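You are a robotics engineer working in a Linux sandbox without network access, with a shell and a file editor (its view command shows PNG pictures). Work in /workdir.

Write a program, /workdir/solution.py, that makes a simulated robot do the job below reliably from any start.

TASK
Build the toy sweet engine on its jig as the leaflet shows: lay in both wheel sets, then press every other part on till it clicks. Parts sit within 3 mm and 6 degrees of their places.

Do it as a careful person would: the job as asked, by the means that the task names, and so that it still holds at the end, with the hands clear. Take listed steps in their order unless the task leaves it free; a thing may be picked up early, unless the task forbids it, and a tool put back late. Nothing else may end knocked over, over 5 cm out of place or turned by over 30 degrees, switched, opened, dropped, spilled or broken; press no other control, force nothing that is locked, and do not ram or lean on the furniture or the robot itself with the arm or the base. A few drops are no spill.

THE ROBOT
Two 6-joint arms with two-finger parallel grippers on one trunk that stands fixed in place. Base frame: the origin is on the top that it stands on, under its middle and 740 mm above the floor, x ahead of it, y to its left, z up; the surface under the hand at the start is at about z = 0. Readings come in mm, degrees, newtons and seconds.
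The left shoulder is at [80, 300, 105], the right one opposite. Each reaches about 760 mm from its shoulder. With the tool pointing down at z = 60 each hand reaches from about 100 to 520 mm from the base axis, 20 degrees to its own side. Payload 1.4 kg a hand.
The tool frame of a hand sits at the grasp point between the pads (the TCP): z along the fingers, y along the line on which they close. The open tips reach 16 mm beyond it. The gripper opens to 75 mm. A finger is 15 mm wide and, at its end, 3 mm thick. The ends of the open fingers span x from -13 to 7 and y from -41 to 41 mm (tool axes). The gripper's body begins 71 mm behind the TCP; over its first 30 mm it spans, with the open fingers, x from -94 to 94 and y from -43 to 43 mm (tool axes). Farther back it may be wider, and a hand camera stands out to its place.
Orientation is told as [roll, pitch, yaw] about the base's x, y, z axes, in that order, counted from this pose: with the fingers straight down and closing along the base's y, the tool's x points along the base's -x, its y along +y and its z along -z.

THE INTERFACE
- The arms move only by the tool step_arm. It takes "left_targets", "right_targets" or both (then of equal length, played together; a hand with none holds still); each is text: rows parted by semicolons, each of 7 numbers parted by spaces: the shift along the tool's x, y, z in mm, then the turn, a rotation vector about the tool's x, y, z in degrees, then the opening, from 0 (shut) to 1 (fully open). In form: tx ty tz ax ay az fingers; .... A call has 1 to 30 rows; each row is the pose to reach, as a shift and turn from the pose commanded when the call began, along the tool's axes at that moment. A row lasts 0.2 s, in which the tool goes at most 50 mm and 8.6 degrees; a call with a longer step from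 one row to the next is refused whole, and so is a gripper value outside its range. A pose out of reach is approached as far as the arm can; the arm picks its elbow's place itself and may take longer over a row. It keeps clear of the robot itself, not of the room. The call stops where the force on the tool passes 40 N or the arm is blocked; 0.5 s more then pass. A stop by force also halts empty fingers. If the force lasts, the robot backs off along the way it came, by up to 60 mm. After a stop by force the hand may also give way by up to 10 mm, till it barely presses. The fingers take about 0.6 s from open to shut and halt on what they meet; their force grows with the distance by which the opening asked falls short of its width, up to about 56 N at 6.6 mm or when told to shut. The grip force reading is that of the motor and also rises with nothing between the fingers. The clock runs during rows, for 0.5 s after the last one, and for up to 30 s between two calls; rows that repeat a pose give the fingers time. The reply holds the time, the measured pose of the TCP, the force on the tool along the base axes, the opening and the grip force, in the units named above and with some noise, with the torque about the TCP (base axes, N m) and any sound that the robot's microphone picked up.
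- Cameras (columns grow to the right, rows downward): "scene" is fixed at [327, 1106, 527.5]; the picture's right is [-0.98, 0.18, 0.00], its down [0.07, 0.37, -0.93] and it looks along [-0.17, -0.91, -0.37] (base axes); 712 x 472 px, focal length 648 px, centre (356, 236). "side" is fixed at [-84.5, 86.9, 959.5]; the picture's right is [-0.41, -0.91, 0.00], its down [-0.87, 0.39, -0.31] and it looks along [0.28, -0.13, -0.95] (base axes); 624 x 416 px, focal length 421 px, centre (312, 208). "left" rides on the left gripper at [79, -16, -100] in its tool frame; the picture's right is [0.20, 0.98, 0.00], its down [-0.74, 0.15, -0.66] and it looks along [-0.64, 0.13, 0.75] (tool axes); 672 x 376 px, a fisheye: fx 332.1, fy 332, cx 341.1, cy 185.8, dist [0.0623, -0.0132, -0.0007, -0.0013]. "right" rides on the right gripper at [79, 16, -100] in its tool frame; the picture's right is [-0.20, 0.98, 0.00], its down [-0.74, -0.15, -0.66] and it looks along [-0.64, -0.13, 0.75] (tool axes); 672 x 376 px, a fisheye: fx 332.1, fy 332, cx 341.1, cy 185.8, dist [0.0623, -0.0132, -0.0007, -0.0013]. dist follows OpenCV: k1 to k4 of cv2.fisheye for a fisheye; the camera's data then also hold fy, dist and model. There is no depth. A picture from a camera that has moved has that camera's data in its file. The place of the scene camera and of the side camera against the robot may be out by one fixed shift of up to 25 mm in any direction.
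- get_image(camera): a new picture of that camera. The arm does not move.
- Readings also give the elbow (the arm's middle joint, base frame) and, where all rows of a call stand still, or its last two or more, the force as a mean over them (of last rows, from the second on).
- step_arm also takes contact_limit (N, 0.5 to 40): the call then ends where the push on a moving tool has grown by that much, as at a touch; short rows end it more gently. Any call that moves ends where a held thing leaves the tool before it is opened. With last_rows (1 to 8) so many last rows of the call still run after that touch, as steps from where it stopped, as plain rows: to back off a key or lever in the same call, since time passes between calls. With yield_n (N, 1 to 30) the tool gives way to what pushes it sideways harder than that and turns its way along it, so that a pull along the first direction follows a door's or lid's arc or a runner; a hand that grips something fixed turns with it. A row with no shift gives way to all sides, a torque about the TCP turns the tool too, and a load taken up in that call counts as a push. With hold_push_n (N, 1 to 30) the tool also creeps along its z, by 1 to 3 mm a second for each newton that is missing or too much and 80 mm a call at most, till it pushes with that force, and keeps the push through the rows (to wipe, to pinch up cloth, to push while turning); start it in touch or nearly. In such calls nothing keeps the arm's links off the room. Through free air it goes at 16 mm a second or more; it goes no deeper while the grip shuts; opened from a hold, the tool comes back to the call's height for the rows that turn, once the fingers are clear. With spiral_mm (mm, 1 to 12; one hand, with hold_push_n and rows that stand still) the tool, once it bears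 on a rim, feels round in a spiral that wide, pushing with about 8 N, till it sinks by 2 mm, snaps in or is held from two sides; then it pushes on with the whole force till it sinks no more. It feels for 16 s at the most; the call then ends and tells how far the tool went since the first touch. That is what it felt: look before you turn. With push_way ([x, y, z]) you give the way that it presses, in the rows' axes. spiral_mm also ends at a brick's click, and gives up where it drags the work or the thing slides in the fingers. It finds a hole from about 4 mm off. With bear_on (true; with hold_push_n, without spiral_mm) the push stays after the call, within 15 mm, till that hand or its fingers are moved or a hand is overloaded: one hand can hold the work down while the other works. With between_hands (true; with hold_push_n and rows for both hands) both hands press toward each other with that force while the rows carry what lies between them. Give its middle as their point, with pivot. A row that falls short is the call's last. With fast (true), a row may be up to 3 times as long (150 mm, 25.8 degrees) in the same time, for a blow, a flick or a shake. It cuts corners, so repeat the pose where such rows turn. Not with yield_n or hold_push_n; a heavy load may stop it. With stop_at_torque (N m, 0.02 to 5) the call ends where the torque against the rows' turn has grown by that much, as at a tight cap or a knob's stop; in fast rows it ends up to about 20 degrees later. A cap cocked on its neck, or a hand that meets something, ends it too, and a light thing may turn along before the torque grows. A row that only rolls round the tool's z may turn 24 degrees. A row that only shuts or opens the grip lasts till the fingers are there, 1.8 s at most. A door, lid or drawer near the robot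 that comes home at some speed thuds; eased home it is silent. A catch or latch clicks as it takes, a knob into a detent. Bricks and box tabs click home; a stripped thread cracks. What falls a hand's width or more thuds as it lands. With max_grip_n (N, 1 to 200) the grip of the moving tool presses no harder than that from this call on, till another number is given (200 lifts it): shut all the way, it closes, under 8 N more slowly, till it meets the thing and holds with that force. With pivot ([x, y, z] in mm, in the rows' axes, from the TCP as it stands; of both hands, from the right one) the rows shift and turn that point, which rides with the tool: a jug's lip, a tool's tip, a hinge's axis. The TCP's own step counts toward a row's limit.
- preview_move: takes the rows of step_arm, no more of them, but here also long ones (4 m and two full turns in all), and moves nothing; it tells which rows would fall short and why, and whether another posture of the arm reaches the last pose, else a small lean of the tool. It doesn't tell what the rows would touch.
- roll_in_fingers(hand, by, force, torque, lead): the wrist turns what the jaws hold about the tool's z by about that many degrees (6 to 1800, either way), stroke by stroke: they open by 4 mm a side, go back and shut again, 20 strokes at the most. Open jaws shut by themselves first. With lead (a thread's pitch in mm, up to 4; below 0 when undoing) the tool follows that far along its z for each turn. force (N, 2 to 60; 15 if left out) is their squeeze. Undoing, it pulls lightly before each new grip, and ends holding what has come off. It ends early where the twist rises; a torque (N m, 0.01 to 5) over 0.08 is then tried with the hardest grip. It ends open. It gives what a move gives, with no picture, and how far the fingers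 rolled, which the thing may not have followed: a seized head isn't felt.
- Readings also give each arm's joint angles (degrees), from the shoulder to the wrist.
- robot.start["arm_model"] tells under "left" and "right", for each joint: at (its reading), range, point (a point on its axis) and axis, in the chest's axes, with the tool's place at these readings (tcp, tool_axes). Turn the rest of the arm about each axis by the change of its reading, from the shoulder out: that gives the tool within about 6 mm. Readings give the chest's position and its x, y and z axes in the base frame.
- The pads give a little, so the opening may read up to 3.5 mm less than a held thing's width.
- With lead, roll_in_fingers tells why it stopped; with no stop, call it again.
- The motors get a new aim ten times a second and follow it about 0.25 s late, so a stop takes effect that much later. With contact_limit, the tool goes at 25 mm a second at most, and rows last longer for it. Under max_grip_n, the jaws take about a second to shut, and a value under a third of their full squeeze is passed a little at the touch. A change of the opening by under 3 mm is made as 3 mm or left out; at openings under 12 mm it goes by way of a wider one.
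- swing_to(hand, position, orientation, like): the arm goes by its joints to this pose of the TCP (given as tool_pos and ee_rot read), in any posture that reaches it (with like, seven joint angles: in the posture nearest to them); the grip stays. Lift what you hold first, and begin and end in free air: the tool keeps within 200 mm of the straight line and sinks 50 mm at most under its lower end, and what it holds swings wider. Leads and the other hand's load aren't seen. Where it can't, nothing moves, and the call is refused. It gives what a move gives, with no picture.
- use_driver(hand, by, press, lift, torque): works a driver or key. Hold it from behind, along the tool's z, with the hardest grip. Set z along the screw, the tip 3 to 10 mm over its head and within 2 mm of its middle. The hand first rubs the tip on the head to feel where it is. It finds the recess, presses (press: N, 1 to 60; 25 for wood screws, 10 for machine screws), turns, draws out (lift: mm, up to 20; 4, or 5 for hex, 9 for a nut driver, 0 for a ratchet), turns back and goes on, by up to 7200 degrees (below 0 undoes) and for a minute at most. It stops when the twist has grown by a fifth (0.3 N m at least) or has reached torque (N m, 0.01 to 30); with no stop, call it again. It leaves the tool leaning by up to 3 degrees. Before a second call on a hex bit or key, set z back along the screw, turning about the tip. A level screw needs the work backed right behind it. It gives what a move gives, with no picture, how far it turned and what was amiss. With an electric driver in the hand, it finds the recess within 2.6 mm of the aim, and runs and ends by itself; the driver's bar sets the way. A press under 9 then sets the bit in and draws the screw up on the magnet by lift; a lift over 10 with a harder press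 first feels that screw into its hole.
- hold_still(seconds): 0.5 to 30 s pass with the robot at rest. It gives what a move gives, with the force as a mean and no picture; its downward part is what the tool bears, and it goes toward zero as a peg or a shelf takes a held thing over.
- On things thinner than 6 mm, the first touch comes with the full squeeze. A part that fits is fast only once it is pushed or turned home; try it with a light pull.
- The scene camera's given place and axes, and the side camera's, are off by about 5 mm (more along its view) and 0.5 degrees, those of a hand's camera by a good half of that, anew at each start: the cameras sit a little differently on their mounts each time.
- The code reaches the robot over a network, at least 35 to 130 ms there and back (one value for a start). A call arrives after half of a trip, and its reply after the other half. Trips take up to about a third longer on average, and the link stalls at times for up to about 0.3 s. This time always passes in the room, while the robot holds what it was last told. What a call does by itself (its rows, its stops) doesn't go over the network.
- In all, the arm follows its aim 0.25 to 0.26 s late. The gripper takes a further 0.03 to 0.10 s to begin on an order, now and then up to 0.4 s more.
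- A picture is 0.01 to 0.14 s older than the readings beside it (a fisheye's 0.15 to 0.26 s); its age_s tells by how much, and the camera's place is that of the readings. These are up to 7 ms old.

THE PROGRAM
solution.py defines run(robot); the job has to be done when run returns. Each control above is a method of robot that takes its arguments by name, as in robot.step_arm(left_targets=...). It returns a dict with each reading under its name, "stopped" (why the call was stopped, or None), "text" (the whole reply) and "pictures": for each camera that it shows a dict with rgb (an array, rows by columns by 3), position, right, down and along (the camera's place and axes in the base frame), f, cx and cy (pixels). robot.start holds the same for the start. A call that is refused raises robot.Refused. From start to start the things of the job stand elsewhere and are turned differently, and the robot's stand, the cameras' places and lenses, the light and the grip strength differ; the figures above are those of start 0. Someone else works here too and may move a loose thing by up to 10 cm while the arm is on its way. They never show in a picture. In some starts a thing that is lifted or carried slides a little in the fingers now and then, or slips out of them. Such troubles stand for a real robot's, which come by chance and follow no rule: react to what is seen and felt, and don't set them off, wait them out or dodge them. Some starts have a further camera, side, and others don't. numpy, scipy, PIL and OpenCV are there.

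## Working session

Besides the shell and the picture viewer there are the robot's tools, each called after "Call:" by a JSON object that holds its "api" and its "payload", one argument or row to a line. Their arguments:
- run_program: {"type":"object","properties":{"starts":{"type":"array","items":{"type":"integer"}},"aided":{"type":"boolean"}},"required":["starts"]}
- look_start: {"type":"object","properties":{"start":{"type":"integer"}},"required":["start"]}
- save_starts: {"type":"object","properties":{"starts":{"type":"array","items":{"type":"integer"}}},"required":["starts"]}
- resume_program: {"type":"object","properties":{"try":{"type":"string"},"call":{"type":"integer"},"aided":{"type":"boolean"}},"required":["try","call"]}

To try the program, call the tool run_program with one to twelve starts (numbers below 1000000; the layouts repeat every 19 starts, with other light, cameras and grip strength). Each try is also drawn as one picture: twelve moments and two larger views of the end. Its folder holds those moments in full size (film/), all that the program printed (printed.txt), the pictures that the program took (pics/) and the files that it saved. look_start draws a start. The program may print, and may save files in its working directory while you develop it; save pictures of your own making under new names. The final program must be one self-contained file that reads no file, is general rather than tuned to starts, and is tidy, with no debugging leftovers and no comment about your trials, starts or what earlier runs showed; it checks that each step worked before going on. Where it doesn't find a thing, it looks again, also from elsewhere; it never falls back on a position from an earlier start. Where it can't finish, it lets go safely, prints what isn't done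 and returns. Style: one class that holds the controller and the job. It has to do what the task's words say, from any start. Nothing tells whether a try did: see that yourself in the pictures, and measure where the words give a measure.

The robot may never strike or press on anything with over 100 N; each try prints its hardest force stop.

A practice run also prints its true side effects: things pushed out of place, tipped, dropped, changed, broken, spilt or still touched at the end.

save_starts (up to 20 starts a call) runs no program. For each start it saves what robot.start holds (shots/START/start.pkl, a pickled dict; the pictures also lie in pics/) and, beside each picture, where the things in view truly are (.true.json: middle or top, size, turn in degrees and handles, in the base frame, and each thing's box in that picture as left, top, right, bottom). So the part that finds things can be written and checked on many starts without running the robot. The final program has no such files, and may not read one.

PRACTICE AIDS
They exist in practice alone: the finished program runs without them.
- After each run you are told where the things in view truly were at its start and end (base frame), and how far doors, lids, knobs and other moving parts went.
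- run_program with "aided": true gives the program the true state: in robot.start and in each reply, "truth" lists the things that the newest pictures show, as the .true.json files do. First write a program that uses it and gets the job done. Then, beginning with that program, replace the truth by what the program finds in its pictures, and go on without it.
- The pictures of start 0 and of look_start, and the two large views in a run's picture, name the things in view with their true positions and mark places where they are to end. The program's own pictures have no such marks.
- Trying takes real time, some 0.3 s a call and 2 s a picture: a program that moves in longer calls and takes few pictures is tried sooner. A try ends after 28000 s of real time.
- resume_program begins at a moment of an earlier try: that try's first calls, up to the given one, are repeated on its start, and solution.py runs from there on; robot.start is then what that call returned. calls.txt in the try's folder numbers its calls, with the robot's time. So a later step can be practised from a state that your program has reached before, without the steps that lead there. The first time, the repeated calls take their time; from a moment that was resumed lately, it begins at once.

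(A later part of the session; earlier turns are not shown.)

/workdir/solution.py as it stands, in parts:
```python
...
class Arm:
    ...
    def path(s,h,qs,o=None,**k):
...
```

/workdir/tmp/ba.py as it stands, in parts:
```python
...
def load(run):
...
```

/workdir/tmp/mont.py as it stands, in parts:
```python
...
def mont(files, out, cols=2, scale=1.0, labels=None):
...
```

```bash
cd /workdir && cat models.py && cat tmp/kin.py && cat tmp/kin2.py && cat tmp/ba.py
```

```text
from geo import *
D0=dict(ch_l=66,ch_w=15,ch_z0=14,ch_z1=29,nose=-80,nose_z=16,nose_top=28,nose_xt=-68,nose_w=15,sl=40,sw=3,sc=4.5,scz=27,sz=20,cp=18,cp1=4,cp2=2.7,cph=34,
 jx0=-106,jx1=98,jw=44,jz=4,jp_w=11,js_l=18,js_y0=16,js_y1=20,js_z=20,jr0=67,jr1=73,jf0=-87,jf1=-81,je_w=11,je_z=20,
 dk_l=68,dk_w=17,dk_h=10,dk_p=15,dh=18,dh1=4.2,dh2=3.1,db1=-52,db2=-5,db1r=3.8,pr=2.7,dc=26.5,dcy=9,dk=57.5,dky=7.5,
 cb_x=18,cb_y=16,cb_h=46,cb_p=52,cb_py=9,cb_hy=9,hr=3,w_x=11,w_z0=24,w_z1=40,w_m=.7,st_x=14,st_z0=14,st_z1=16.6,
 bk_x=10.5,bk_y=16,bk_h=23,bk_hy=7.5,co_x=4.5,co_y=9.5,co_r=4,co_h=26,
 rf_x=21.5,rf_y=19,rf_h=13,rf_h0=8,rf_y1=14,
 bo_x0=-34,bo_x1=34,bo_w=12,bo_h=8,bo_zc=23,bo_r=15,bo_c0=-28,bo_c1=29,bo_tr=13.5,bo_sw=8,bo_s0=37,bo_s1=40,bo_sx0=-32,bo_sx1=34,bo_p1=-24,bo_p2=9,bo_p1r=3.5,bo_ph=45,bo_h1=-24,bo_h2=23,bo_b=-36,bo_br=5,
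 wh_r=14,wh_y0=19,wh_y1=24,wh_ax=2.5,wh_hr=6,wh_hy=24.5,wh_cr=4,wh_cy=16.5,
 cm_r=6.5,cm_z=17,cm_R=10.5,cm_z2=25,cm_h=27,cm_hr=4,do_r=7.5,do_z=12,do_h=19,
 f_tip=16,f_x1=7,f_xt=4,f_xb=-6,f_t0=2,f_t1=6,f_z1=-12,f_t2=22,f_z2=-50,f_xb1=-28,f_xb2=-60,f_i2=2.5,f_i0=0,f_i1=0,f_z0=10,f_xb0=-10.5,f_t00=3,f_x11=7,f_x2=9)
def peg(c,x,y,r,z0,z1): return lathe(c,2,x,y,[(z0,r),(z1-.6,r),(z1,r-.6)],16)
def spot(c,x,y,r,z): return lathe(c,2,x,y,[(z-.03,r),(z+.03,r)],16)
def solids(name,d):
    d=NS(**d); S=(-1,1)
    if name=='chassis':
        blk=lambda prof:prism(BLACK,1,-d.ch_w,d.ch_w,prof)
        side=lambda x,s:[(x+s*d.sw,d.sz-1),(x+s*d.sw,d.scz),(x+s*d.sc,d.ch_z1)]
        return [box(BLACK,-d.ch_l,d.ch_l,-d.ch_w,d.ch_w,d.ch_z0,d.sz),blk(side(-d.sl,1)+side(d.sl,-1)),
          *[blk(side(s*d.sl,s)+[(s*d.ch_l,d.sz-1),(s*d.ch_l,d.ch_z1)]) for s in S],
          peg(BLACK,-d.cp,0,d.cp1,d.ch_z1,d.cph),peg(BLACK,d.cp,0,d.cp2,d.ch_z1,d.cph),
          prism(YELLOW,1,-d.nose_w,d.nose_w,[(-d.ch_l,d.ch_z0),(-d.ch_l,d.nose_top),(d.nose_xt,d.nose_top),(d.nose,d.nose_z),(d.nose,d.ch_z0)])]
    if name=='jig': return [box(GREY,d.jx0,d.jx1,-d.jw,d.jw,0,d.jz),box(GREY,d.jf1,d.jr0,-d.jp_w,d.jp_w,d.jz,d.ch_z0),*[box(GREY,-d.js_l,d.js_l,s*d.js_y0,s*d.js_y1,d.jz,d.js_z) for s in S],
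          box(GREY,d.jr0,d.jr1,-d.je_w,d.je_w,d.jz,d.je_z),box(GREY,d.jf0,d.jf1,-d.je_w,d.je_w,d.jz,d.je_z)]
    if name=='deck': return [box(RED,-d.dk_l,d.dk_l,-d.dk_w,d.dk_w,0,d.dk_h),spot(HRED,-d.dh,0,d.dh1,d.dk_h),spot(HRED,d.dh,0,d.dh2,d.dk_h),peg(RED,d.db1,0,d.db1r,d.dk_h,d.dk_p),
          *[peg(RED,x,y,d.pr,d.dk_h,d.dk_p) for x,y in[(d.db2,0),(d.dc,d.dcy),(d.dc,-d.dcy),(d.dk,d.dky),(d.dk,-d.dky)]]]
    if name=='cab':
        win=lambda s,t:prism(WHITE,1,s*d.cb_y-.03,s*d.cb_y+.03,[(t*x,z) for x,z in[(d.w_m,d.w_z0),(d.w_x-3,d.w_z0),(d.w_x-1,d.w_z0+1),(d.w_x,d.w_z0+3),(d.w_x,d.w_z1-3),(d.w_x-1,d.w_z1-1),(d.w_x-3,d.w_z1),(d.w_m,d.w_z1)]])
        return [box(BLUE,-d.cb_x,d.cb_x,-d.cb_y,d.cb_y,0,d.cb_h),*[peg(BLUE,0,s*d.cb_py,d.pr,d.cb_h,d.cb_p) for s in S],*[spot(HBLUE,0,s*d.cb_hy,d.hr,0) for s in S],
          *[win(s,t) for s in S for t in S],*[box(YELLOW,-d.st_x,d.st_x,s*d.cb_y-.03,s*d.cb_y+.03,d.st_z0,d.st_z1) for s in S]]
    if name=='bunker': return [box(ORANGE,-d.bk_x,d.bk_x,-d.bk_y,d.bk_y,0,d.bk_h),*[spot(HORANGE,0,s*d.bk_hy,d.hr,0) for s in S],
          *[lathe(BLACK,2,s*d.co_x,t*d.co_y,[(d.bk_h,d.co_r),(d.bk_h+.6*(d.co_h-d.bk_h),d.co_r*.75),(d.co_h,d.co_r*.25)],12) for s in S for t in(-1,0,1)]]
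    if name=='roof': return [prism(RED,0,-d.rf_x,d.rf_x,[(s*y,z) for s in S for y,z in((d.rf_y,0),(d.rf_y,d.rf_h0),(d.rf_y1,d.rf_h))])]
    if name=='boiler':
        disc=lambda c,a,b,r,n=32:lathe(c,0,0,d.bo_zc,[(a,r),(b,r)],n)
        return [box(GREEN,d.bo_x0,d.bo_x1,-d.bo_w,d.bo_w,0,d.bo_h),box(GREEN,d.bo_sx0,d.bo_sx1,-d.bo_sw,d.bo_sw,d.bo_s0,d.bo_s1),disc(GREEN,d.bo_c1,d.bo_x1,d.bo_r),disc(BLACK,d.bo_x0,d.bo_c0,d.bo_r),
          disc(OTHER,d.bo_c0,d.bo_c1,d.bo_tr),disc(YELLOW,d.bo_b,d.bo_x0,d.bo_br,16),peg(GREEN,d.bo_p1,0,d.bo_p1r,d.bo_s1,d.bo_ph),peg(GREEN,d.bo_p2,0,d.pr,d.bo_s1,d.bo_ph),spot(HGREEN,d.bo_h1,0,d.dh1,0),spot(HGREEN,d.bo_h2,0,d.hr,0)]
    if name.startswith('wheel'):
        disc=lambda c,a,b,r,n=16:lathe(c,1,0,0,[(a,r),(b,r)],n)
        return [disc(BLACK,-d.wh_y0,d.wh_y0,d.wh_ax),*[x for s in S for x in(disc(BLUE,s*d.wh_y0,s*d.wh_y1,d.wh_r,32),disc(YELLOW,s*d.wh_y1,s*d.wh_hy,d.wh_hr),disc(BLACK,s*d.wh_cy,s*d.wh_y0,d.wh_cr))]]
    if name=='chimney': return [lathe(BLACK,2,0,0,[(0,d.cm_r),(d.cm_z,d.cm_r)]),lathe(BLACK,2,0,0,[(d.cm_z,d.cm_r),(d.cm_z2,d.cm_R),(d.cm_h,d.cm_R)])]
    if name=='dome': return [lathe(YELLOW,2,0,0,[(0,d.do_r)]+[(d.do_z+(d.do_h-d.do_z)*np.sin(a),d.do_r*np.cos(a)) for a in np.radians([0,20,40,60,80])]),spot(HORANGE,0,0,d.hr,0)]
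    if name.startswith('finger'):
        s=1 if name[-1]=='+' else -1
        lv=[(d.f_tip,d.f_xb,d.f_xt,d.f_i0,d.f_t0),(d.f_z0,d.f_xb0,d.f_x1,d.f_i0,d.f_t00),(d.f_z1,d.f_xb1,d.f_x11,d.f_i1,d.f_t1),(-48,d.f_xb2,d.f_x2,d.f_i2,d.f_t2)]
        sl=lambda ls:(BLACK,np.array([[x,s*y,z] for z,a,b,c,e in ls for x in(a,b) for y in(c,e)],float))
        return [sl(lv[:3]),sl(lv[2:])]
    if name=='rail': return [box(BLACK,-60,10,-65,65,-90,-58)]
from ba import *
from lib0 import fk
from scipy.optimize import least_squares
S,D=pickle.load(open('tmp/ba2.pkl','rb'))
def torque(h,q):
    # gravity torques from point masses
    from lib0 import L1,L2,EL,BASE
    def U(q):
        p,R=fk(h,q); z3=L1*np.cos(np.radians(q[1])); z4=z3+L2*np.cos(np.radians(q[1]+q[2]-EL)); w=(p-R@[44,0,166.3])[2]-105
        return 1.4*z3/2+1.0*(z3+z4)/2+0.45*(z4+w)/2+0.4*w+0.75*((p+R@[-35,0,-85])[2]-105)
    return np.array([-(U(q+.01*a)-U(q))/np.radians(.01)*9.81e-3 for a in np.eye(6)])
if __name__=='__main__':
  for Vs,W,th in S:
    for h in('left','right'):
        vs=[V for V in Vs if V.h==h and V.n>500 and V.tag!='finger']; tq=[torque(h,V.q) for V in vs]
        def res(x,mode):
            out=[]
            for V,t in zip(vs,tq):
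                q=V.q+x[:6]
                if mode>0: q=q+x[12:18]*t
                if mode>1: q=q+x[18:24]*np.sign(V.q-V.qc)
                if mode>2: q=q+x[24:30]*np.tanh(t/0.05)
                if mode>3: q=q+x[30:36]*V.q/50
                T=V.tool@inv(pose(*fk(h,V.q)[::-1]))@pose(*fk(h,q)[::-1])
                d=untwist(inv(T)@inv(V.C)@inv(inv(V.tool)@V.T@twist(x[6:12]))); out.append(d*[1,1,1,3,3,3])
            return np.r_[np.ravel(out),x*.05]
        for mode in range(5):
            f=least_squares(res,np.zeros(36),args=(mode,),loss='soft_l1',f_scale=.5); r=f.fun[:-36].reshape(-1,6)/[1,1,1,3,3,3]
            print(h,len(vs),mode,'rms',r.std(0),'off',f.x[:6],'mount',f.x[6:12],*([f.x[12+6*i:18+6*i] for i in range(mode)]))
from kin import *
from lib0 import BASE,L1,L2,EL
def frames(h,q):
    up=np.array([0,0,1.]); A=rz(q[0]); p2=BASE[h]+A@[20,0,0]; A2=A@ry(q[1]); p3=p2+L1*A2@up; A3=A2@ry(q[2]-EL); p4=p3+L2*A3@up; A4=A@ry(q[1]+q[2]+q[3]-180); p5=p4-74*A4@up; A5=A4@rx(-q[4])
    return [(BASE[h],A,up),(p2,A2,A[:,1]),(p3,A3,A[:,1]),(p4,A4,A[:,1]),(p5,A5,-A4[:,0]),(p5,A5@rz(-q[5]),-A5[:,2])]
def design(V,h):
    F=frames(h,V.q); R,p=V.tool[:3,:3],V.tool[:3,3]; t=torque(h,V.q); B={}
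    rot=lambda o,a:np.r_[R.T@np.cross(a,p-o)*np.pi/180,R.T@a]; lin=lambda a:np.r_[R.T@a,0,0,0]
    Jq=np.array([rot(o,a) for o,_,a in F]).T
    B['off']=Jq,2; B['flex']=Jq*t,np.array([1,.3,.3,2,2,2]); B['play']=Jq*np.sign(V.q-V.qc),.5; B['play2']=Jq*np.clip(V.q-V.qc,-2,2),.5; B['gplay']=Jq*np.tanh(t/.1),.5
    B['mount']=np.array([*[lin(a) for a in V.T[:3,:3].T],*[rot(V.T[:3,3],a) for a in V.T[:3,:3].T]]).T,np.array([2.5,2.5,2.5,.3,.3,.3])
    B['base']=np.array([*[lin(a) for a in np.eye(3)],*[rot(BASE[h],a) for a in np.eye(3)[:2]]]).T,np.array([3,3,3,.5,.5])
    B['len']=np.array([lin(F[i][1][:,2]) for i in(1,2,3,4)]).T,2
    B['gain']=Jq*V.q/50,1
    B['sin']=np.c_[Jq*np.sin(np.radians(V.q)),Jq*np.cos(np.radians(V.q))],1
    for m in(2,3,4): B['sin%d'%m]=np.c_[Jq*np.sin(m*np.radians(V.q)),Jq*np.cos(m*np.radians(V.q))],.5
    B['tilt']=np.array([rot(F[i][0],a) for i in(1,2,3,4) for a in(F[i][1][:,0],F[i][1][:,2])]).T,.5
    return B
if __name__=='__main__':
  data=[]
  for Vs,W,th in S:
    for h in('left','right'):
        vs=[V for V in Vs if V.h==h and V.n>500 and V.tag!='finger']
        data.append(([design(V,h) for V in vs],np.array([untwist(inv(V.tool)@inv(V.C)@inv(V.T)@V.tool) for V in vs])))
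  base=['off','flex','play','mount']
  for use in [base]+[base+[k] for k in('base','len','gain','sin','sin2','sin3','sin4','tilt','gplay','play2')]+[base+['base',k] for k in('len','gain','sin','sin2','tilt','gplay')]:
    out=[];X=[]
    for Bs,y in data:
        A=np.array([np.hstack([B[k][0]*B[k][1] for k in use]) for B in Bs]); w=np.array([1,1,1,4,4,4.])/.6; A=A*w[:,None]; yy=y*w; r=[]
        for i in range(len(y)):
            m=np.arange(len(y))!=i; a=A[m].reshape(-1,A.shape[2]); x=np.linalg.solve(a.T@a+np.eye(a.shape[1]),a.T@yy[m].ravel()); r.append((yy[i]-A[i]@x)/w)
        out+=r; X.append({k:v*Bs[0][k][1] for k,v in zip(use,np.split(x,np.cumsum([Bs[0][k][0].shape[1] for k in use])))})
    print(use[4:],np.array(out).std(0),np.median(np.abs(out),0))
    if use==base+['base']:
        for x in X: print('   ',x)
import sys; sys.path[:0]=['/workdir','/workdir/tmp']
from models import *; import pickle,os
from lib0 import rpy,qread
from mont import mont
import scipy.sparse as sp
np.set_printoptions(suppress=True,linewidth=200,precision=2)
NAMES={'engine deck':'deck','cab roof':'roof','engine cab':'cab','coal bunker':'bunker','sweet-filled boiler':'boiler','engine chimney':'chimney','steam dome':'dome','wheel set':'wheel','engine chassis':'chassis'}
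MID={'deck':[0,0,7.5],'roof':[0,0,6.5],'cab':[0,0,26],'bunker':[0,0,13],'boiler':[-1,0,22.5],'chimney':[0,0,13.5],'dome':[0,0,9.5],'wheel':[0,0,0],'chassis':[-7,0,24]}
def load(run):
    A=pickle.load(open(run+'/log.pkl','rb')); Vs=[]; th={}; mv={}
    for e in A:
        if e[0]=='move': mv[e[1]]=e[2]
        if e[0]!='pic': continue
        for t in e[3]['truth']:
            if t['name'] in NAMES:
                n=NAMES[t['name']]
                if n=='wheel': n+=str(int(t['centre'][1]>(205 if '004' in run else 100)))
                th[n]=t
        if e[2] in('left','right') and e[1]!='grip':
            V=view(e[3]['pictures'][e[2]]); h=V.h=e[2]; r=e[4]; V.tool=pose(rpy(*r[h+'_ee_rot']),r[h+'_tool_pos']); V.gap=r[h+'_finger_gap']; V.q=qread(r,h); V.qc=mv[h][-1]; V.tag=e[1]; V.run=run; Vs.append(V)
    return Vs,th
def hand(V,M,mount=None):
    T=inv(V.T)@V.tool if mount is None else mount@inv(V.T)@V.tool
    return [(M['finger+'],T@pose(None,[0,V.gap/2,0])),(M['finger-'],T@pose(None,[0,-V.gap/2,0])),(M['rail'],T)]
def cands(n,t):
    k=n.rstrip('01'); y=t['yaw']; ti=t['tilt']
    if k in('deck','roof','wheel','chassis'): Rs=[rz(y)]
    elif k in('cab','boiler'): Rs=[rz(y)@rx(s*ti) for s in(1,-1)]
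    elif k=='bunker': Rs=[rz(y)@ry(s*ti) for s in(1,-1)]
    else: Rs=[rz(y+a)@rx(ti) for a in range(0,360,20)]
    return [pose(R,t['centre'])@pose(None,-np.array(MID[k])) for R in Rs]
def fitcam(V,C,items,occ,reaches=(20,14,10,6,4,3,2),sig=(5,5,5,3,3,3.),fixed=()):
    C0=C
    for reach in reaches:
        it=[(m,C@T) for m,T in items]; JJ=[];rr=[];ww=[]
        for k,(m,T) in enumerate(it):
            e=outline(V.K,m,T,it[:k]+it[k+1:]+occ)
            if len(e.i)==0: continue
            off,q=edges(V,e,reach); JJ.append(jac(V.K,T,e)); rr.append(off); ww.append(q*e.w*(1 if reach<5 else ~e.crease))
        if not JJ: return C,0,0
        J,r,w=map(np.concatenate,(JJ,rr,ww)); P=np.diag(1/np.array(sig)**2); x=np.zeros(6); x0=untwist(C@inv(C0))
        for i in range(6):
            u=w/(1+((r-J@x)/(reach*(0.6 if i<2 else 0.25)))**2)/max(1,reach/2)**2/3
            x=np.linalg.solve(J.T@(J*u[:,None])+P,J.T@(u*r)-P@x0)
        C=twist(x)@C
    return C,w.sum(),np.sqrt(np.average(np.minimum((r-J@x)**2,4),weights=w+1e-9))
ALL=['deck','roof','cab','bunker','boiler','chimney','dome','wheel0','wheel1','chassis','jig','finger+','finger-','rail']
if __name__=='__main__':
    M={n:build(solids(n,D0)) for n in ALL}; S=[]
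    for run in('runs/004_start9','runs/005_start10'):
        Vs,th=load(run); W={n:cands(n,t)[0] for n,t in th.items()}
        for V in Vs: V.C=fitcam(V,inv(V.T),[(M[n],W[n]) for n in('deck','roof','chassis','wheel0','wheel1','cab','bunker')],hand(V,M))[0]
        for n,t in th.items():
            cs=cands(n,t)
            if len(cs)==1: continue
            vs=sorted([V for V in Vs if 20<proj(V.K,move(V.C,np.array(t['centre'])))[1]<160 and 40<proj(V.K,move(V.C,np.array(t['centre'])))[0]<630],key=lambda V:np.linalg.norm(move(V.C,np.array(t['centre']))))[:5]
            sc=[]
            for T in cs:
                s=0
                for V in vs:
                    C=fitcam(V,V.C,[(M[n],T)],hand(V,M),(8,4),(2,2,2,.2,.2,.2))[0]; e=outline(V.K,M[n],C@T,hand(V,M))
                    if len(e.i): off,q=edges(V,e,3); s+=np.average(q*np.exp(-off**2/2),weights=e.w)
                sc.append(s)
            W[n]=cs[np.argmax(sc)]; print(n,np.round(sc,1))
        W['jig']=W['chassis'].copy()
        for V in Vs: V.C,V.n,V.rms=fitcam(V,inv(V.T),[(M[n],W[n]) for n in W],hand(V,M))
        print([(int(V.n),round(float(V.rms),1)) for V in Vs])
        S.append((Vs,W,th))
    pickle.dump((S,D0),open('tmp/ba0.pkl','wb'))
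```

```bash
cd /workdir && python3 -c "
import pickle,sys
sys.path[:0]=['/workdir','/workdir/tmp']
S,D=pickle.load(open('tmp/ba3.pkl','rb'))
print({k:round(float(v),2) for k,v in D.items()})
pickle.dump(D,open('tmp/D.pkl','wb'))
out=[]
for Vs,W,th in S:
    out.append(([dict(h=V.h,C=V.C,n=V.n,rms=V.rms,tag=V.tag,q=V.q,qc=V.qc,tool=V.tool,T=V.T,gap=V.gap) for V in Vs],W,th))
pickle.dump(out,open('tmp/ba_small.pkl','wb'))
"; rm tmp/ba0.pkl tmp/ba1.pkl tmp/ba2.pkl; cat tmp/fing.py; cat tmp/mont.py; cat solution.py | tail -40; df -h /workdir; ls shots/0 shots/0/pics; cat shots/0/pics/000_side.true.json | head -80
```

```text
{'ch_l': 66.09, 'ch_w': 15.03, 'ch_z0': 14.68, 'ch_z1': 28.61, 'nose': -80.2, 'nose_z': 17.1, 'nose_top': 27.89, 'nose_xt': -66.19, 'nose_w': 15.03, 'sl': 40.0, 'sw': 3.26, 'sc': 5.2, 'scz': 26.63, 'sz': 19.54, 'cp': 18.01, 'cp1': 4.04, 'cp2': 2.82, 'cph': 34.26, 'jx0': -104.6, 'jx1': 99.63, 'jw': 44.67, 'jz': 5.52, 'jp_w': 11.0, 'js_l': 17.75, 'js_y0': 15.88, 'js_y1': 20.6, 'js_z': 20.91, 'jr0': 66.31, 'jr1': 73.47, 'jf0': -87.79, 'jf1': -80.62, 'je_w': 11.84, 'je_z': 18.92, 'dk_l': 67.84, 'dk_w': 16.96, 'dk_h': 8.9, 'dk_p': 14.73, 'dh': 17.98, 'dh1': 4.49, 'dh2': 3.28, 'db1': -51.93, 'db2': -6.01, 'db1r': 4.0, 'pr': 2.74, 'dc': 25.03, 'dcy': 8.99, 'dk': 55.99, 'dky': 7.02, 'cb_x': 17.8, 'cb_y': 15.91, 'cb_h': 45.7, 'cb_p': 51.92, 'cb_py': 10.42, 'cb_hy': 9.07, 'hr': 3.28, 'w_x': 11.6, 'w_z0': 25.06, 'w_z1': 40.71, 'w_m': 0.86, 'st_x': 13.64, 'st_z0': 15.64, 'st_z1': 17.85, 'bk_x': 10.42, 'bk_y': 15.87, 'bk_h': 22.56, 'bk_hy': 7.01, 'co_x': 4.68, 'co_y': 9.18, 'co_r': 3.99, 'co_h': 26.16, 'rf_x': 21.44, 'rf_y': 18.95, 'rf_h': 12.95, 'rf_h0': 7.84, 'rf_y1': 14.13, 'bo_x0': -34.24, 'bo_x1': 33.85, 'bo_w': 10.75, 'bo_h': 8.1, 'bo_zc': 21.86, 'bo_r': 14.91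, 'bo_c0': -26.98, 'bo_c1': 28.8, 'bo_tr': 14.4, 'bo_sw': 6.97, 'bo_s0': 34.79, 'bo_s1': 38.8, 'bo_sx0': -33.01, 'bo_sx1': 32.64, 'bo_p1': -22.22, 'bo_p2': 9.89, 'bo_p1r': 3.45, 'bo_ph': 44.79, 'bo_h1': -22.26, 'bo_h2': 23.79, 'bo_b': -36.21, 'bo_br': 4.6, 'wh_r': 14.0, 'wh_y0': 18.51, 'wh_y1': 23.56, 'wh_ax': 2.47, 'wh_hr': 5.98, 'wh_hy': 24.5, 'wh_cr': 5.03, 'wh_cy': 16.17, 'cm_r': 6.84, 'cm_z': 17.19, 'cm_R': 10.47, 'cm_z2': 24.77, 'cm_h': 26.78, 'cm_hr': 4.0, 'do_r': 7.49, 'do_z': 11.67, 'do_h': 19.04, 'f_tip': 16.16, 'f_x1': 6.45, 'f_xt': 6.29, 'f_xb': -4.45, 'f_t0': 2.89, 'f_t1': 7.57, 'f_z1': -11.16, 'f_t2': 22.8, 'f_z2': -50.0, 'f_xb1': -29.53, 'f_xb2': -62.05, 'f_i2': 2.93, 'f_i0': -0.1, 'f_i1': 0.71, 'f_z0': 6.7, 'f_xb0': -13.68, 'f_t00': 4.47, 'f_x11': 6.54, 'f_x2': 6.64}
from ba import *
S,D=pickle.load(open('tmp/ba2.pkl','rb')); D={**D0,**{k:v for k,v in D.items() if k[:2]!='f_'}}
Vs=[V for V in S[1][0] if V.tag=='finger']
for V in Vs: V.g='a'+V.h
for s in range(19):
    r=pickle.load(open(f'shots/{s}/start.pkl','rb'))
    for h in('left','right'):
        V=view(r['pictures'][h]); V.h=h; V.tool=pose(rpy(*r[h+'_ee_rot']),r[h+'_tool_pos']); V.gap=r[h+'_finger_gap']; V.g=f'{s}{h}'; Vs.append(V)
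print('given mounts',np.array([(inv(V.tool)@V.T)[:3,3]*[1,1 if V.h=='right' else -1,1] for V in Vs[12:]]).mean(0),np.array([(inv(V.tool)@V.T)[:3,3]*[1,1 if V.h=='right' else -1,1] for V in Vs[12:]]).std(0))
G={V.g:np.eye(4) for V in Vs}; keys=[k for k in D if k[:2]=='f_']
for reach in(14,12,8,6,4,3,3,2,2,2):
    M={n:build(solids(n,D)) for n in('finger+','finger-','rail')}; JJ=[];R=[];Wt=[]; gi={g:len(keys)+6*i for i,g in enumerate(G)}; col=len(keys)+6*len(G)
    dV={n:[(np.vstack([V for _,V in solids(n,{**D,k:D[k]+.01})])-M[n].verts)/.01 for k in keys] for n in M}
    for V in Vs:
        it=hand(V,M,G[V.g])
        for j,n in enumerate(('finger+','finger-')):
            m,T=it[j]; e=outline(V.K,m,T,it[:j]+it[j+1:]); off,q=edges(V,e,reach); J=jac(V.K,T,e); g=J[:,:3]@T[:3,:3]; A=np.zeros((len(q),col))
            ab=m.ab[e.i]; f=m.fr[e.i][:,None]
            for c,v in enumerate(dV[n]): A[:,c]=((v[ab[:,0]]*(1-f)+v[ab[:,1]]*f)*g).sum(1)
            A[:,gi[V.g]:gi[V.g]+6]=J; JJ.append(A); R.append(off); Wt.append(q*e.w*(e.p[:,2]>-44)*np.where(e.crease,0.3*(reach<4),1))
    J,r,w=map(np.concatenate,(JJ,R,Wt)); p=np.r_[np.full(len(keys),1/4.),np.tile([1/6.]*3+[1/.07]*3,len(G))]
    p[keys.index('f_i0')]=100
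    x0=np.r_[[D[k]-D0[k] for k in keys],np.ravel([untwist(G[g]) for g in G])]; x=np.zeros(col)
    if reach>8: p[:len(keys)]=1e4
    for i in range(5):
        u=w/(1+((r-J@x)/(reach*(.6 if i<2 else .22)))**2)/3
        x=np.linalg.solve(J.T@(J*u[:,None])+np.diag(p),J.T@(u*r)-p*x0)
    for j,k in enumerate(keys): D[k]+=x[j]
    for g in G: G[g]=twist(x[gi[g]:gi[g]+6])@G[g]
    print(reach,np.sqrt(np.average(np.minimum((r-J@x)**2,4),weights=w)).round(2),end='; ')
print(' '.join('%s=%.2f'%(k,D[k]) for k in keys)); X=np.array([untwist(G[g]) for g in G]); print(X.mean(0),X.std(0),np.abs(X).max(0))
tm=np.array([(inv(V.tool)@V.T@inv(G[V.g]))[:3,3]*[1,1 if V.h=='right' else -1,1] for V in Vs[12:]]); print('true mounts',tm.mean(0),tm.std(0))
M={n:build(solids(n,D)) for n in('finger+','finger-','rail')}
mont([draw(V.rgb,V.K,hand(V,M,G[V.g]),Z=2.4,gamma=.5)[250:,300:1450] for V in(Vs[0],Vs[8],Vs[10],Vs[31])],'tmp/a.png',2,.8)
pickle.dump((S,D),open('tmp/ba3.pkl','wb'))
import sys, cv2, numpy as np
def mont(files, out, cols=2, scale=1.0, labels=None):
    ims=[cv2.imread(f) if isinstance(f,str) else f for f in files]
    h=max(i.shape[0] for i in ims); w=max(i.shape[1] for i in ims)
    rows=(len(ims)+cols-1)//cols
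    M=np.zeros((rows*h,cols*w,3),np.uint8)
    for k,i in enumerate(ims):
        i=i.copy()
        t=labels[k] if labels else (files[k][-30:] if isinstance(files[k],str) else str(k))
        cv2.putText(i,t,(3,12),0,0.45,(0,255,255),1)
        M[k//cols*h:k//cols*h+i.shape[0],k%cols*w:k%cols*w+i.shape[1]]=i
    if scale!=1: M=cv2.resize(M,None,fx=scale,fy=scale,interpolation=cv2.INTER_CUBIC if scale>1 else cv2.INTER_AREA)
    cv2.imwrite(out,M)
if __name__=='__main__':
    mont(sys.argv[4:],sys.argv[1],int(sys.argv[2]),float(sys.argv[3]))
    r=np.hypot(X[...,0],X[...,1])+1e-9; t=np.arctan2(r,X[...,2]); k=pic['dist']
    d=t*(1+k[0]*t**2+k[1]*t**4+k[2]*t**6+k[3]*t**8)/r
    return np.stack([pic['cx']+pic['f']*d*X[...,0],pic['cy']+pic['fy']*d*X[...,1]],-1)
def run(robot):
    a=Arm(robot); a.verbose=False
    home={'left':np.array([10,10,90,70,0,0.]),'right':np.array([-10,10,90,70,0,0.])}
    for h in('left','right'): a.goq(h,home[h])
    for h in('left','right'):
        a.go(h,[330,-450 if h=='right' else 200,110],ypr(-25 if h=='right' else -10,5))
        for o in (1,.75,.5,.25,0,1):
            a.goq(h,a.qc[h],o,hold=4); a.pic(h,'finger')
    # gripper seen by the other hand
    a.go('left',[250,40,110],ypr(-50,-25))
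    for yaw in (0,45,90,135):
        a.go('right',[330,-130,110],ypr(yaw,0)); a.pic('left','grip'); a.pic('scene','grip')
    for h in('left','right'): a.goq(h,home[h])
    for h in('right','left'):
        for n in ['sweet-filled boiler','engine chimney','steam dome','wheel set','engine deck','engine chassis']:
            T={t['name']:np.array(t['centre']) for t in a.pic('side')['truth']}
            T.setdefault('engine chassis',np.array([250,30,24]))
            if n not in T: continue
            c=T[n]; az=np.degrees(np.arctan2(*(c-BASE[h])[1::-1]))
            if np.linalg.norm((c-BASE[h])[:2])>480: continue
            for dy,pit in((-100,-28),(-65,-10),(-35,-35),(0,10),(35,-35),(65,-10),(100,-28)):
                zt=66 if n not in('engine chassis',) else 85
                p,R=lookpose(h,c,az+dy,pit,zt,28)
                cp=p+R@CAM[h]; bp=p+R@[-90,0,-90]
                if p[0]>400 or cp[0]>440 or bp[0]>450 or np.hypot(*cp[:2])<90 or cp[1]>300 or ik(h,p,R) is None: continue
                pv=a.preview(h,ik(h,p,R))
                if 'short' in pv['text']: continue
                r=a.go(h,p,R,hold=1)
                a.pic(h,n)
        a.goq(h,home[h])
    # small steps
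    h='right'; a.go(h,[300,-150,100],ypr(30,0),hold=2)
    q0=a.qc[h].copy()
    for j in (0,1,2,3,4,5):
        for d in list(np.arange(1,9)*0.4)+list(3.2-np.arange(1,17)*0.4)+[0]:
            q=q0.copy(); q[j]+=d; a.path(h,[q])
    a.save()
Filesystem      Size  Used Avail Use% Mounted on
/dev/vda        252G  2.3G   79G   3% /
shots/0:
pics
start.pkl

shots/0/pics:
000_left.json
000_left.png
000_left.true.json
000_right.json
000_right.png
000_right.true.json
000_scene.json
000_scene.png
000_scene.true.json
000_side.json
000_side.png
000_side.true.json
{"time_s": 0.0, "things": [{"name": "wheel set", "centre": [170.0, 264.0, 14.0], "size": [28.0, 49.0, 28.0], "yaw": -50.0, "tilt": 11, "foot_top_z": [-3.0, 30.0], "box": [185, 262, 211, 282]}, {"name": "wheel set", "centre": [294.0, 253.0, 14.0], "size": [28.0, 49.0, 28.0], "yaw": -99.0, "tilt": 11, "foot_top_z": [-3.0, 30.0], "box": [177, 210, 193, 233]}, {"name": "engine deck", "centre": [365.0, -13.0, 8.0], "size": [136.0, 34.0, 15.0], "yaw": -77.0, "tilt": 0, "foot_top_z": [0.0, 15.0], "box": [253, 135, 306, 176]}, {"name": "sweet-filled boiler", "centre": [365.0, 306.0, 15.0], "size": [70.0, 30.0, 45.0], "yaw": -95.0, "tilt": 80, "foot_top_z": [-4.0, 34.0], "box": [138, 189, 171, 213]}, {"name": "engine cab", "centre": [215.0, -221.0, 16.0], "size": [36.0, 32.0, 52.0], "yaw": 148.0, "tilt": 90, "foot_top_z": [0.0, 32.0], "box": [372, 164, 396, 185]}, {"name": "cab roof", "centre": [368.0, -257.0, 7.0], "size": [43.0, 38.0, 13.0], "yaw": 53.0, "tilt": 0, "foot_top_z": [0.0, 13.0], "box": [358, 111, 377, 128]}, {"name": "coal bunker", "centre": [182.0, -45.0, 11.0], "size": [21.0, 32.0, 26.0], "yaw": -162.0, "tilt": 90, "foot_top_z": [0.0, 21.0], "box": [313, 205, 330, 223]}, {"name": "engine chimney", "centre": [109.0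, 126.0, 9.0], "size": [21.0, 21.0, 27.0], "yaw": -109.0, "tilt": 81, "foot_top_z": [-3.0, 21.0], "box": [260, 268, 272, 278]}, {"name": "steam dome", "centre": [175.0, 195.0, 8.0], "size": [15.0, 15.0, 19.0], "yaw": -46.0, "tilt": 90, "foot_top_z": [0.0, 15.0], "box": [222, 254, 230, 264]}, {"name": "hopper lid", "centre": [356.0, 415.0, 15.0], "size": [105.0, 59.0, 30.0], "yaw": -78.0, "tilt": 0, "foot_top_z": [0.0, 30.0]}, {"name": "straw magazine", "centre": [223.0, 346.0, 32.0], "size": [112.0, 24.0, 64.0], "yaw": 12.0, "tilt": 0, "foot_top_z": [0.0, 64.0]}, {"name": "spill pan", "centre": [217.0, 422.0, 9.0], "size": [140.0, 56.0, 18.0], "yaw": 12.0, "tilt": 0, "foot_top_z": [0.0, 18.0], "box": [97, 260, 151, 316]}, {"name": "filling nozzle", "centre": [320.0, 525.0, 20.0], "size": [16.0, 16.0, 32.0], "yaw": -78.0, "tilt": 0, "foot_top_z": [4.0, 36.0], "box": [57, 253, 67, 261]}, {"name": "filling nozzle", "centre": [275.0, 516.0, 20.0], "size": [16.0, 16.0, 32.0], "yaw": -78.0, "tilt": 0, "foot_top_z": [4.0, 36.0], "box": [66, 270, 77, 278]}, {"name": "filling nozzle", "centre": [230.0, 506.0, 20.0], "size": [16.0, 16.0, 32.0], "yaw": -78.0, "tilt": 0, "foot_top_z": [4.0, 36.0], "box": [76, 287, 86, 295]}, {"name": "engine chassis", "centre": [234.0, 80.0, 24.0], "size": [146.0, 30.0, 20.0], "yaw": -78.0, "tilt": 0, "foot_top_z": [14.0, 34.0], "box": [234, 192, 293, 238]}]}
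```

View /workdir/start0/pics/000_side.png

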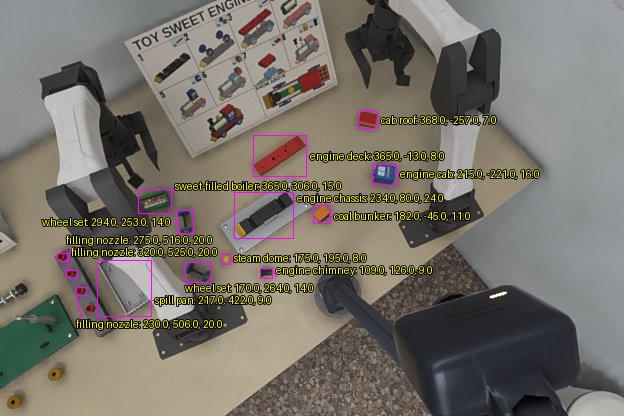

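View /workdir/start0/pics/000_scene.png

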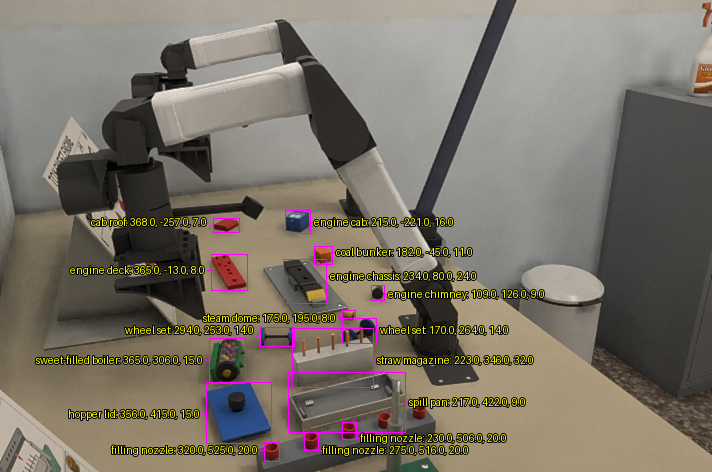

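```bash
cd /workdir && cat > tmp/layouts.py <<'E'
import json,glob,numpy as np,cv2,pickle,sys
sys.path[:0]=['/workdir','/workdir/tmp']
from mont import mont
ims=[];ALL={}
COL={'wheel set':(200,100,0),'engine deck':(0,0,200),'sweet-filled boiler':(0,150,0),'engine cab':(255,0,0),'cab roof':(60,60,255),'coal bunker':(0,140,255),'engine chimney':(0,0,0),'steam dome':(0,200,220),'engine chassis':(50,50,50)}
for s in range(19):
    th=[]
    for f in glob.glob(f'shots/{s}/pics/*.true.json'):
        for t in json.load(open(f))['things']:
            if not any(u['name']==t['name'] and np.linalg.norm(np.subtract(u['centre'],t['centre']))<3 for u in th): th.append(t)
    ALL[s]=th
    im=np.full((330,640,3),235,np.uint8); P=lambda x,y:(int(320-y*.55),int(310-x*.55))
    for y in(300,-300):
        cv2.circle(im,P(60,y),18,(0,0,0),1); cv2.circle(im,P(60,y),int(460*.55),(180,180,180),1)
    for t in th:
        c=t['centre']; sx,sy,sz=t['size']; n=t['name']
        if n in('engine cab','sweet-filled boiler'): sy=sz
        if n=='coal bunker': sx=sz
        if n=='engine chassis': 
            a=np.radians(t['yaw']); R=np.array([[np.cos(a),-np.sin(a)],[np.sin(a),np.cos(a)]]); q=np.array([[1,1],[1,-1],[-1,-1],[-1,1]])*[102,45]@R.T+c[:2]+R@[4.5,0]
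            cv2.polylines(im,[np.array([P(*p) for p in q])],True,(120,120,120),1)
        a=np.radians(t['yaw']); R=np.array([[np.cos(a),-np.sin(a)],[np.sin(a),np.cos(a)]]); q=np.array([[1,1],[1,-1],[-1,-1],[-1,1]])*[sx/2,sy/2]@R.T+c[:2]
        q=np.array([P(*p) for p in q])
        if n in COL: cv2.fillPoly(im,[q],COL[n])
        else: cv2.polylines(im,[q],True,(150,0,150),1)
    cv2.putText(im,str(s)+' n=%d'%sum(t['name'] in COL for t in th),(5,40),0,.7,(0,0,0),2)
    ims.append(im)
pickle.dump(ALL,open('tmp/layouts.pkl','wb'))
mont(ims[:10],'tmp/a.png',3,1.0); mont(ims[10:],'tmp/b.png',3,1.0)
print(sorted({t['name'] for th in ALL.values() for t in th}))
E
python3 tmp/layouts.py
```

```text
['cab roof', 'coal bunker', 'engine cab', 'engine chassis', 'engine chimney', 'engine deck', 'filling nozzle', 'hopper lid', 'leaflet', 'nozzle drying block', 'powder stirrer', 'spill pan', 'steam dome', 'straw magazine', 'sweet-filled boiler', 'wheel set']
```

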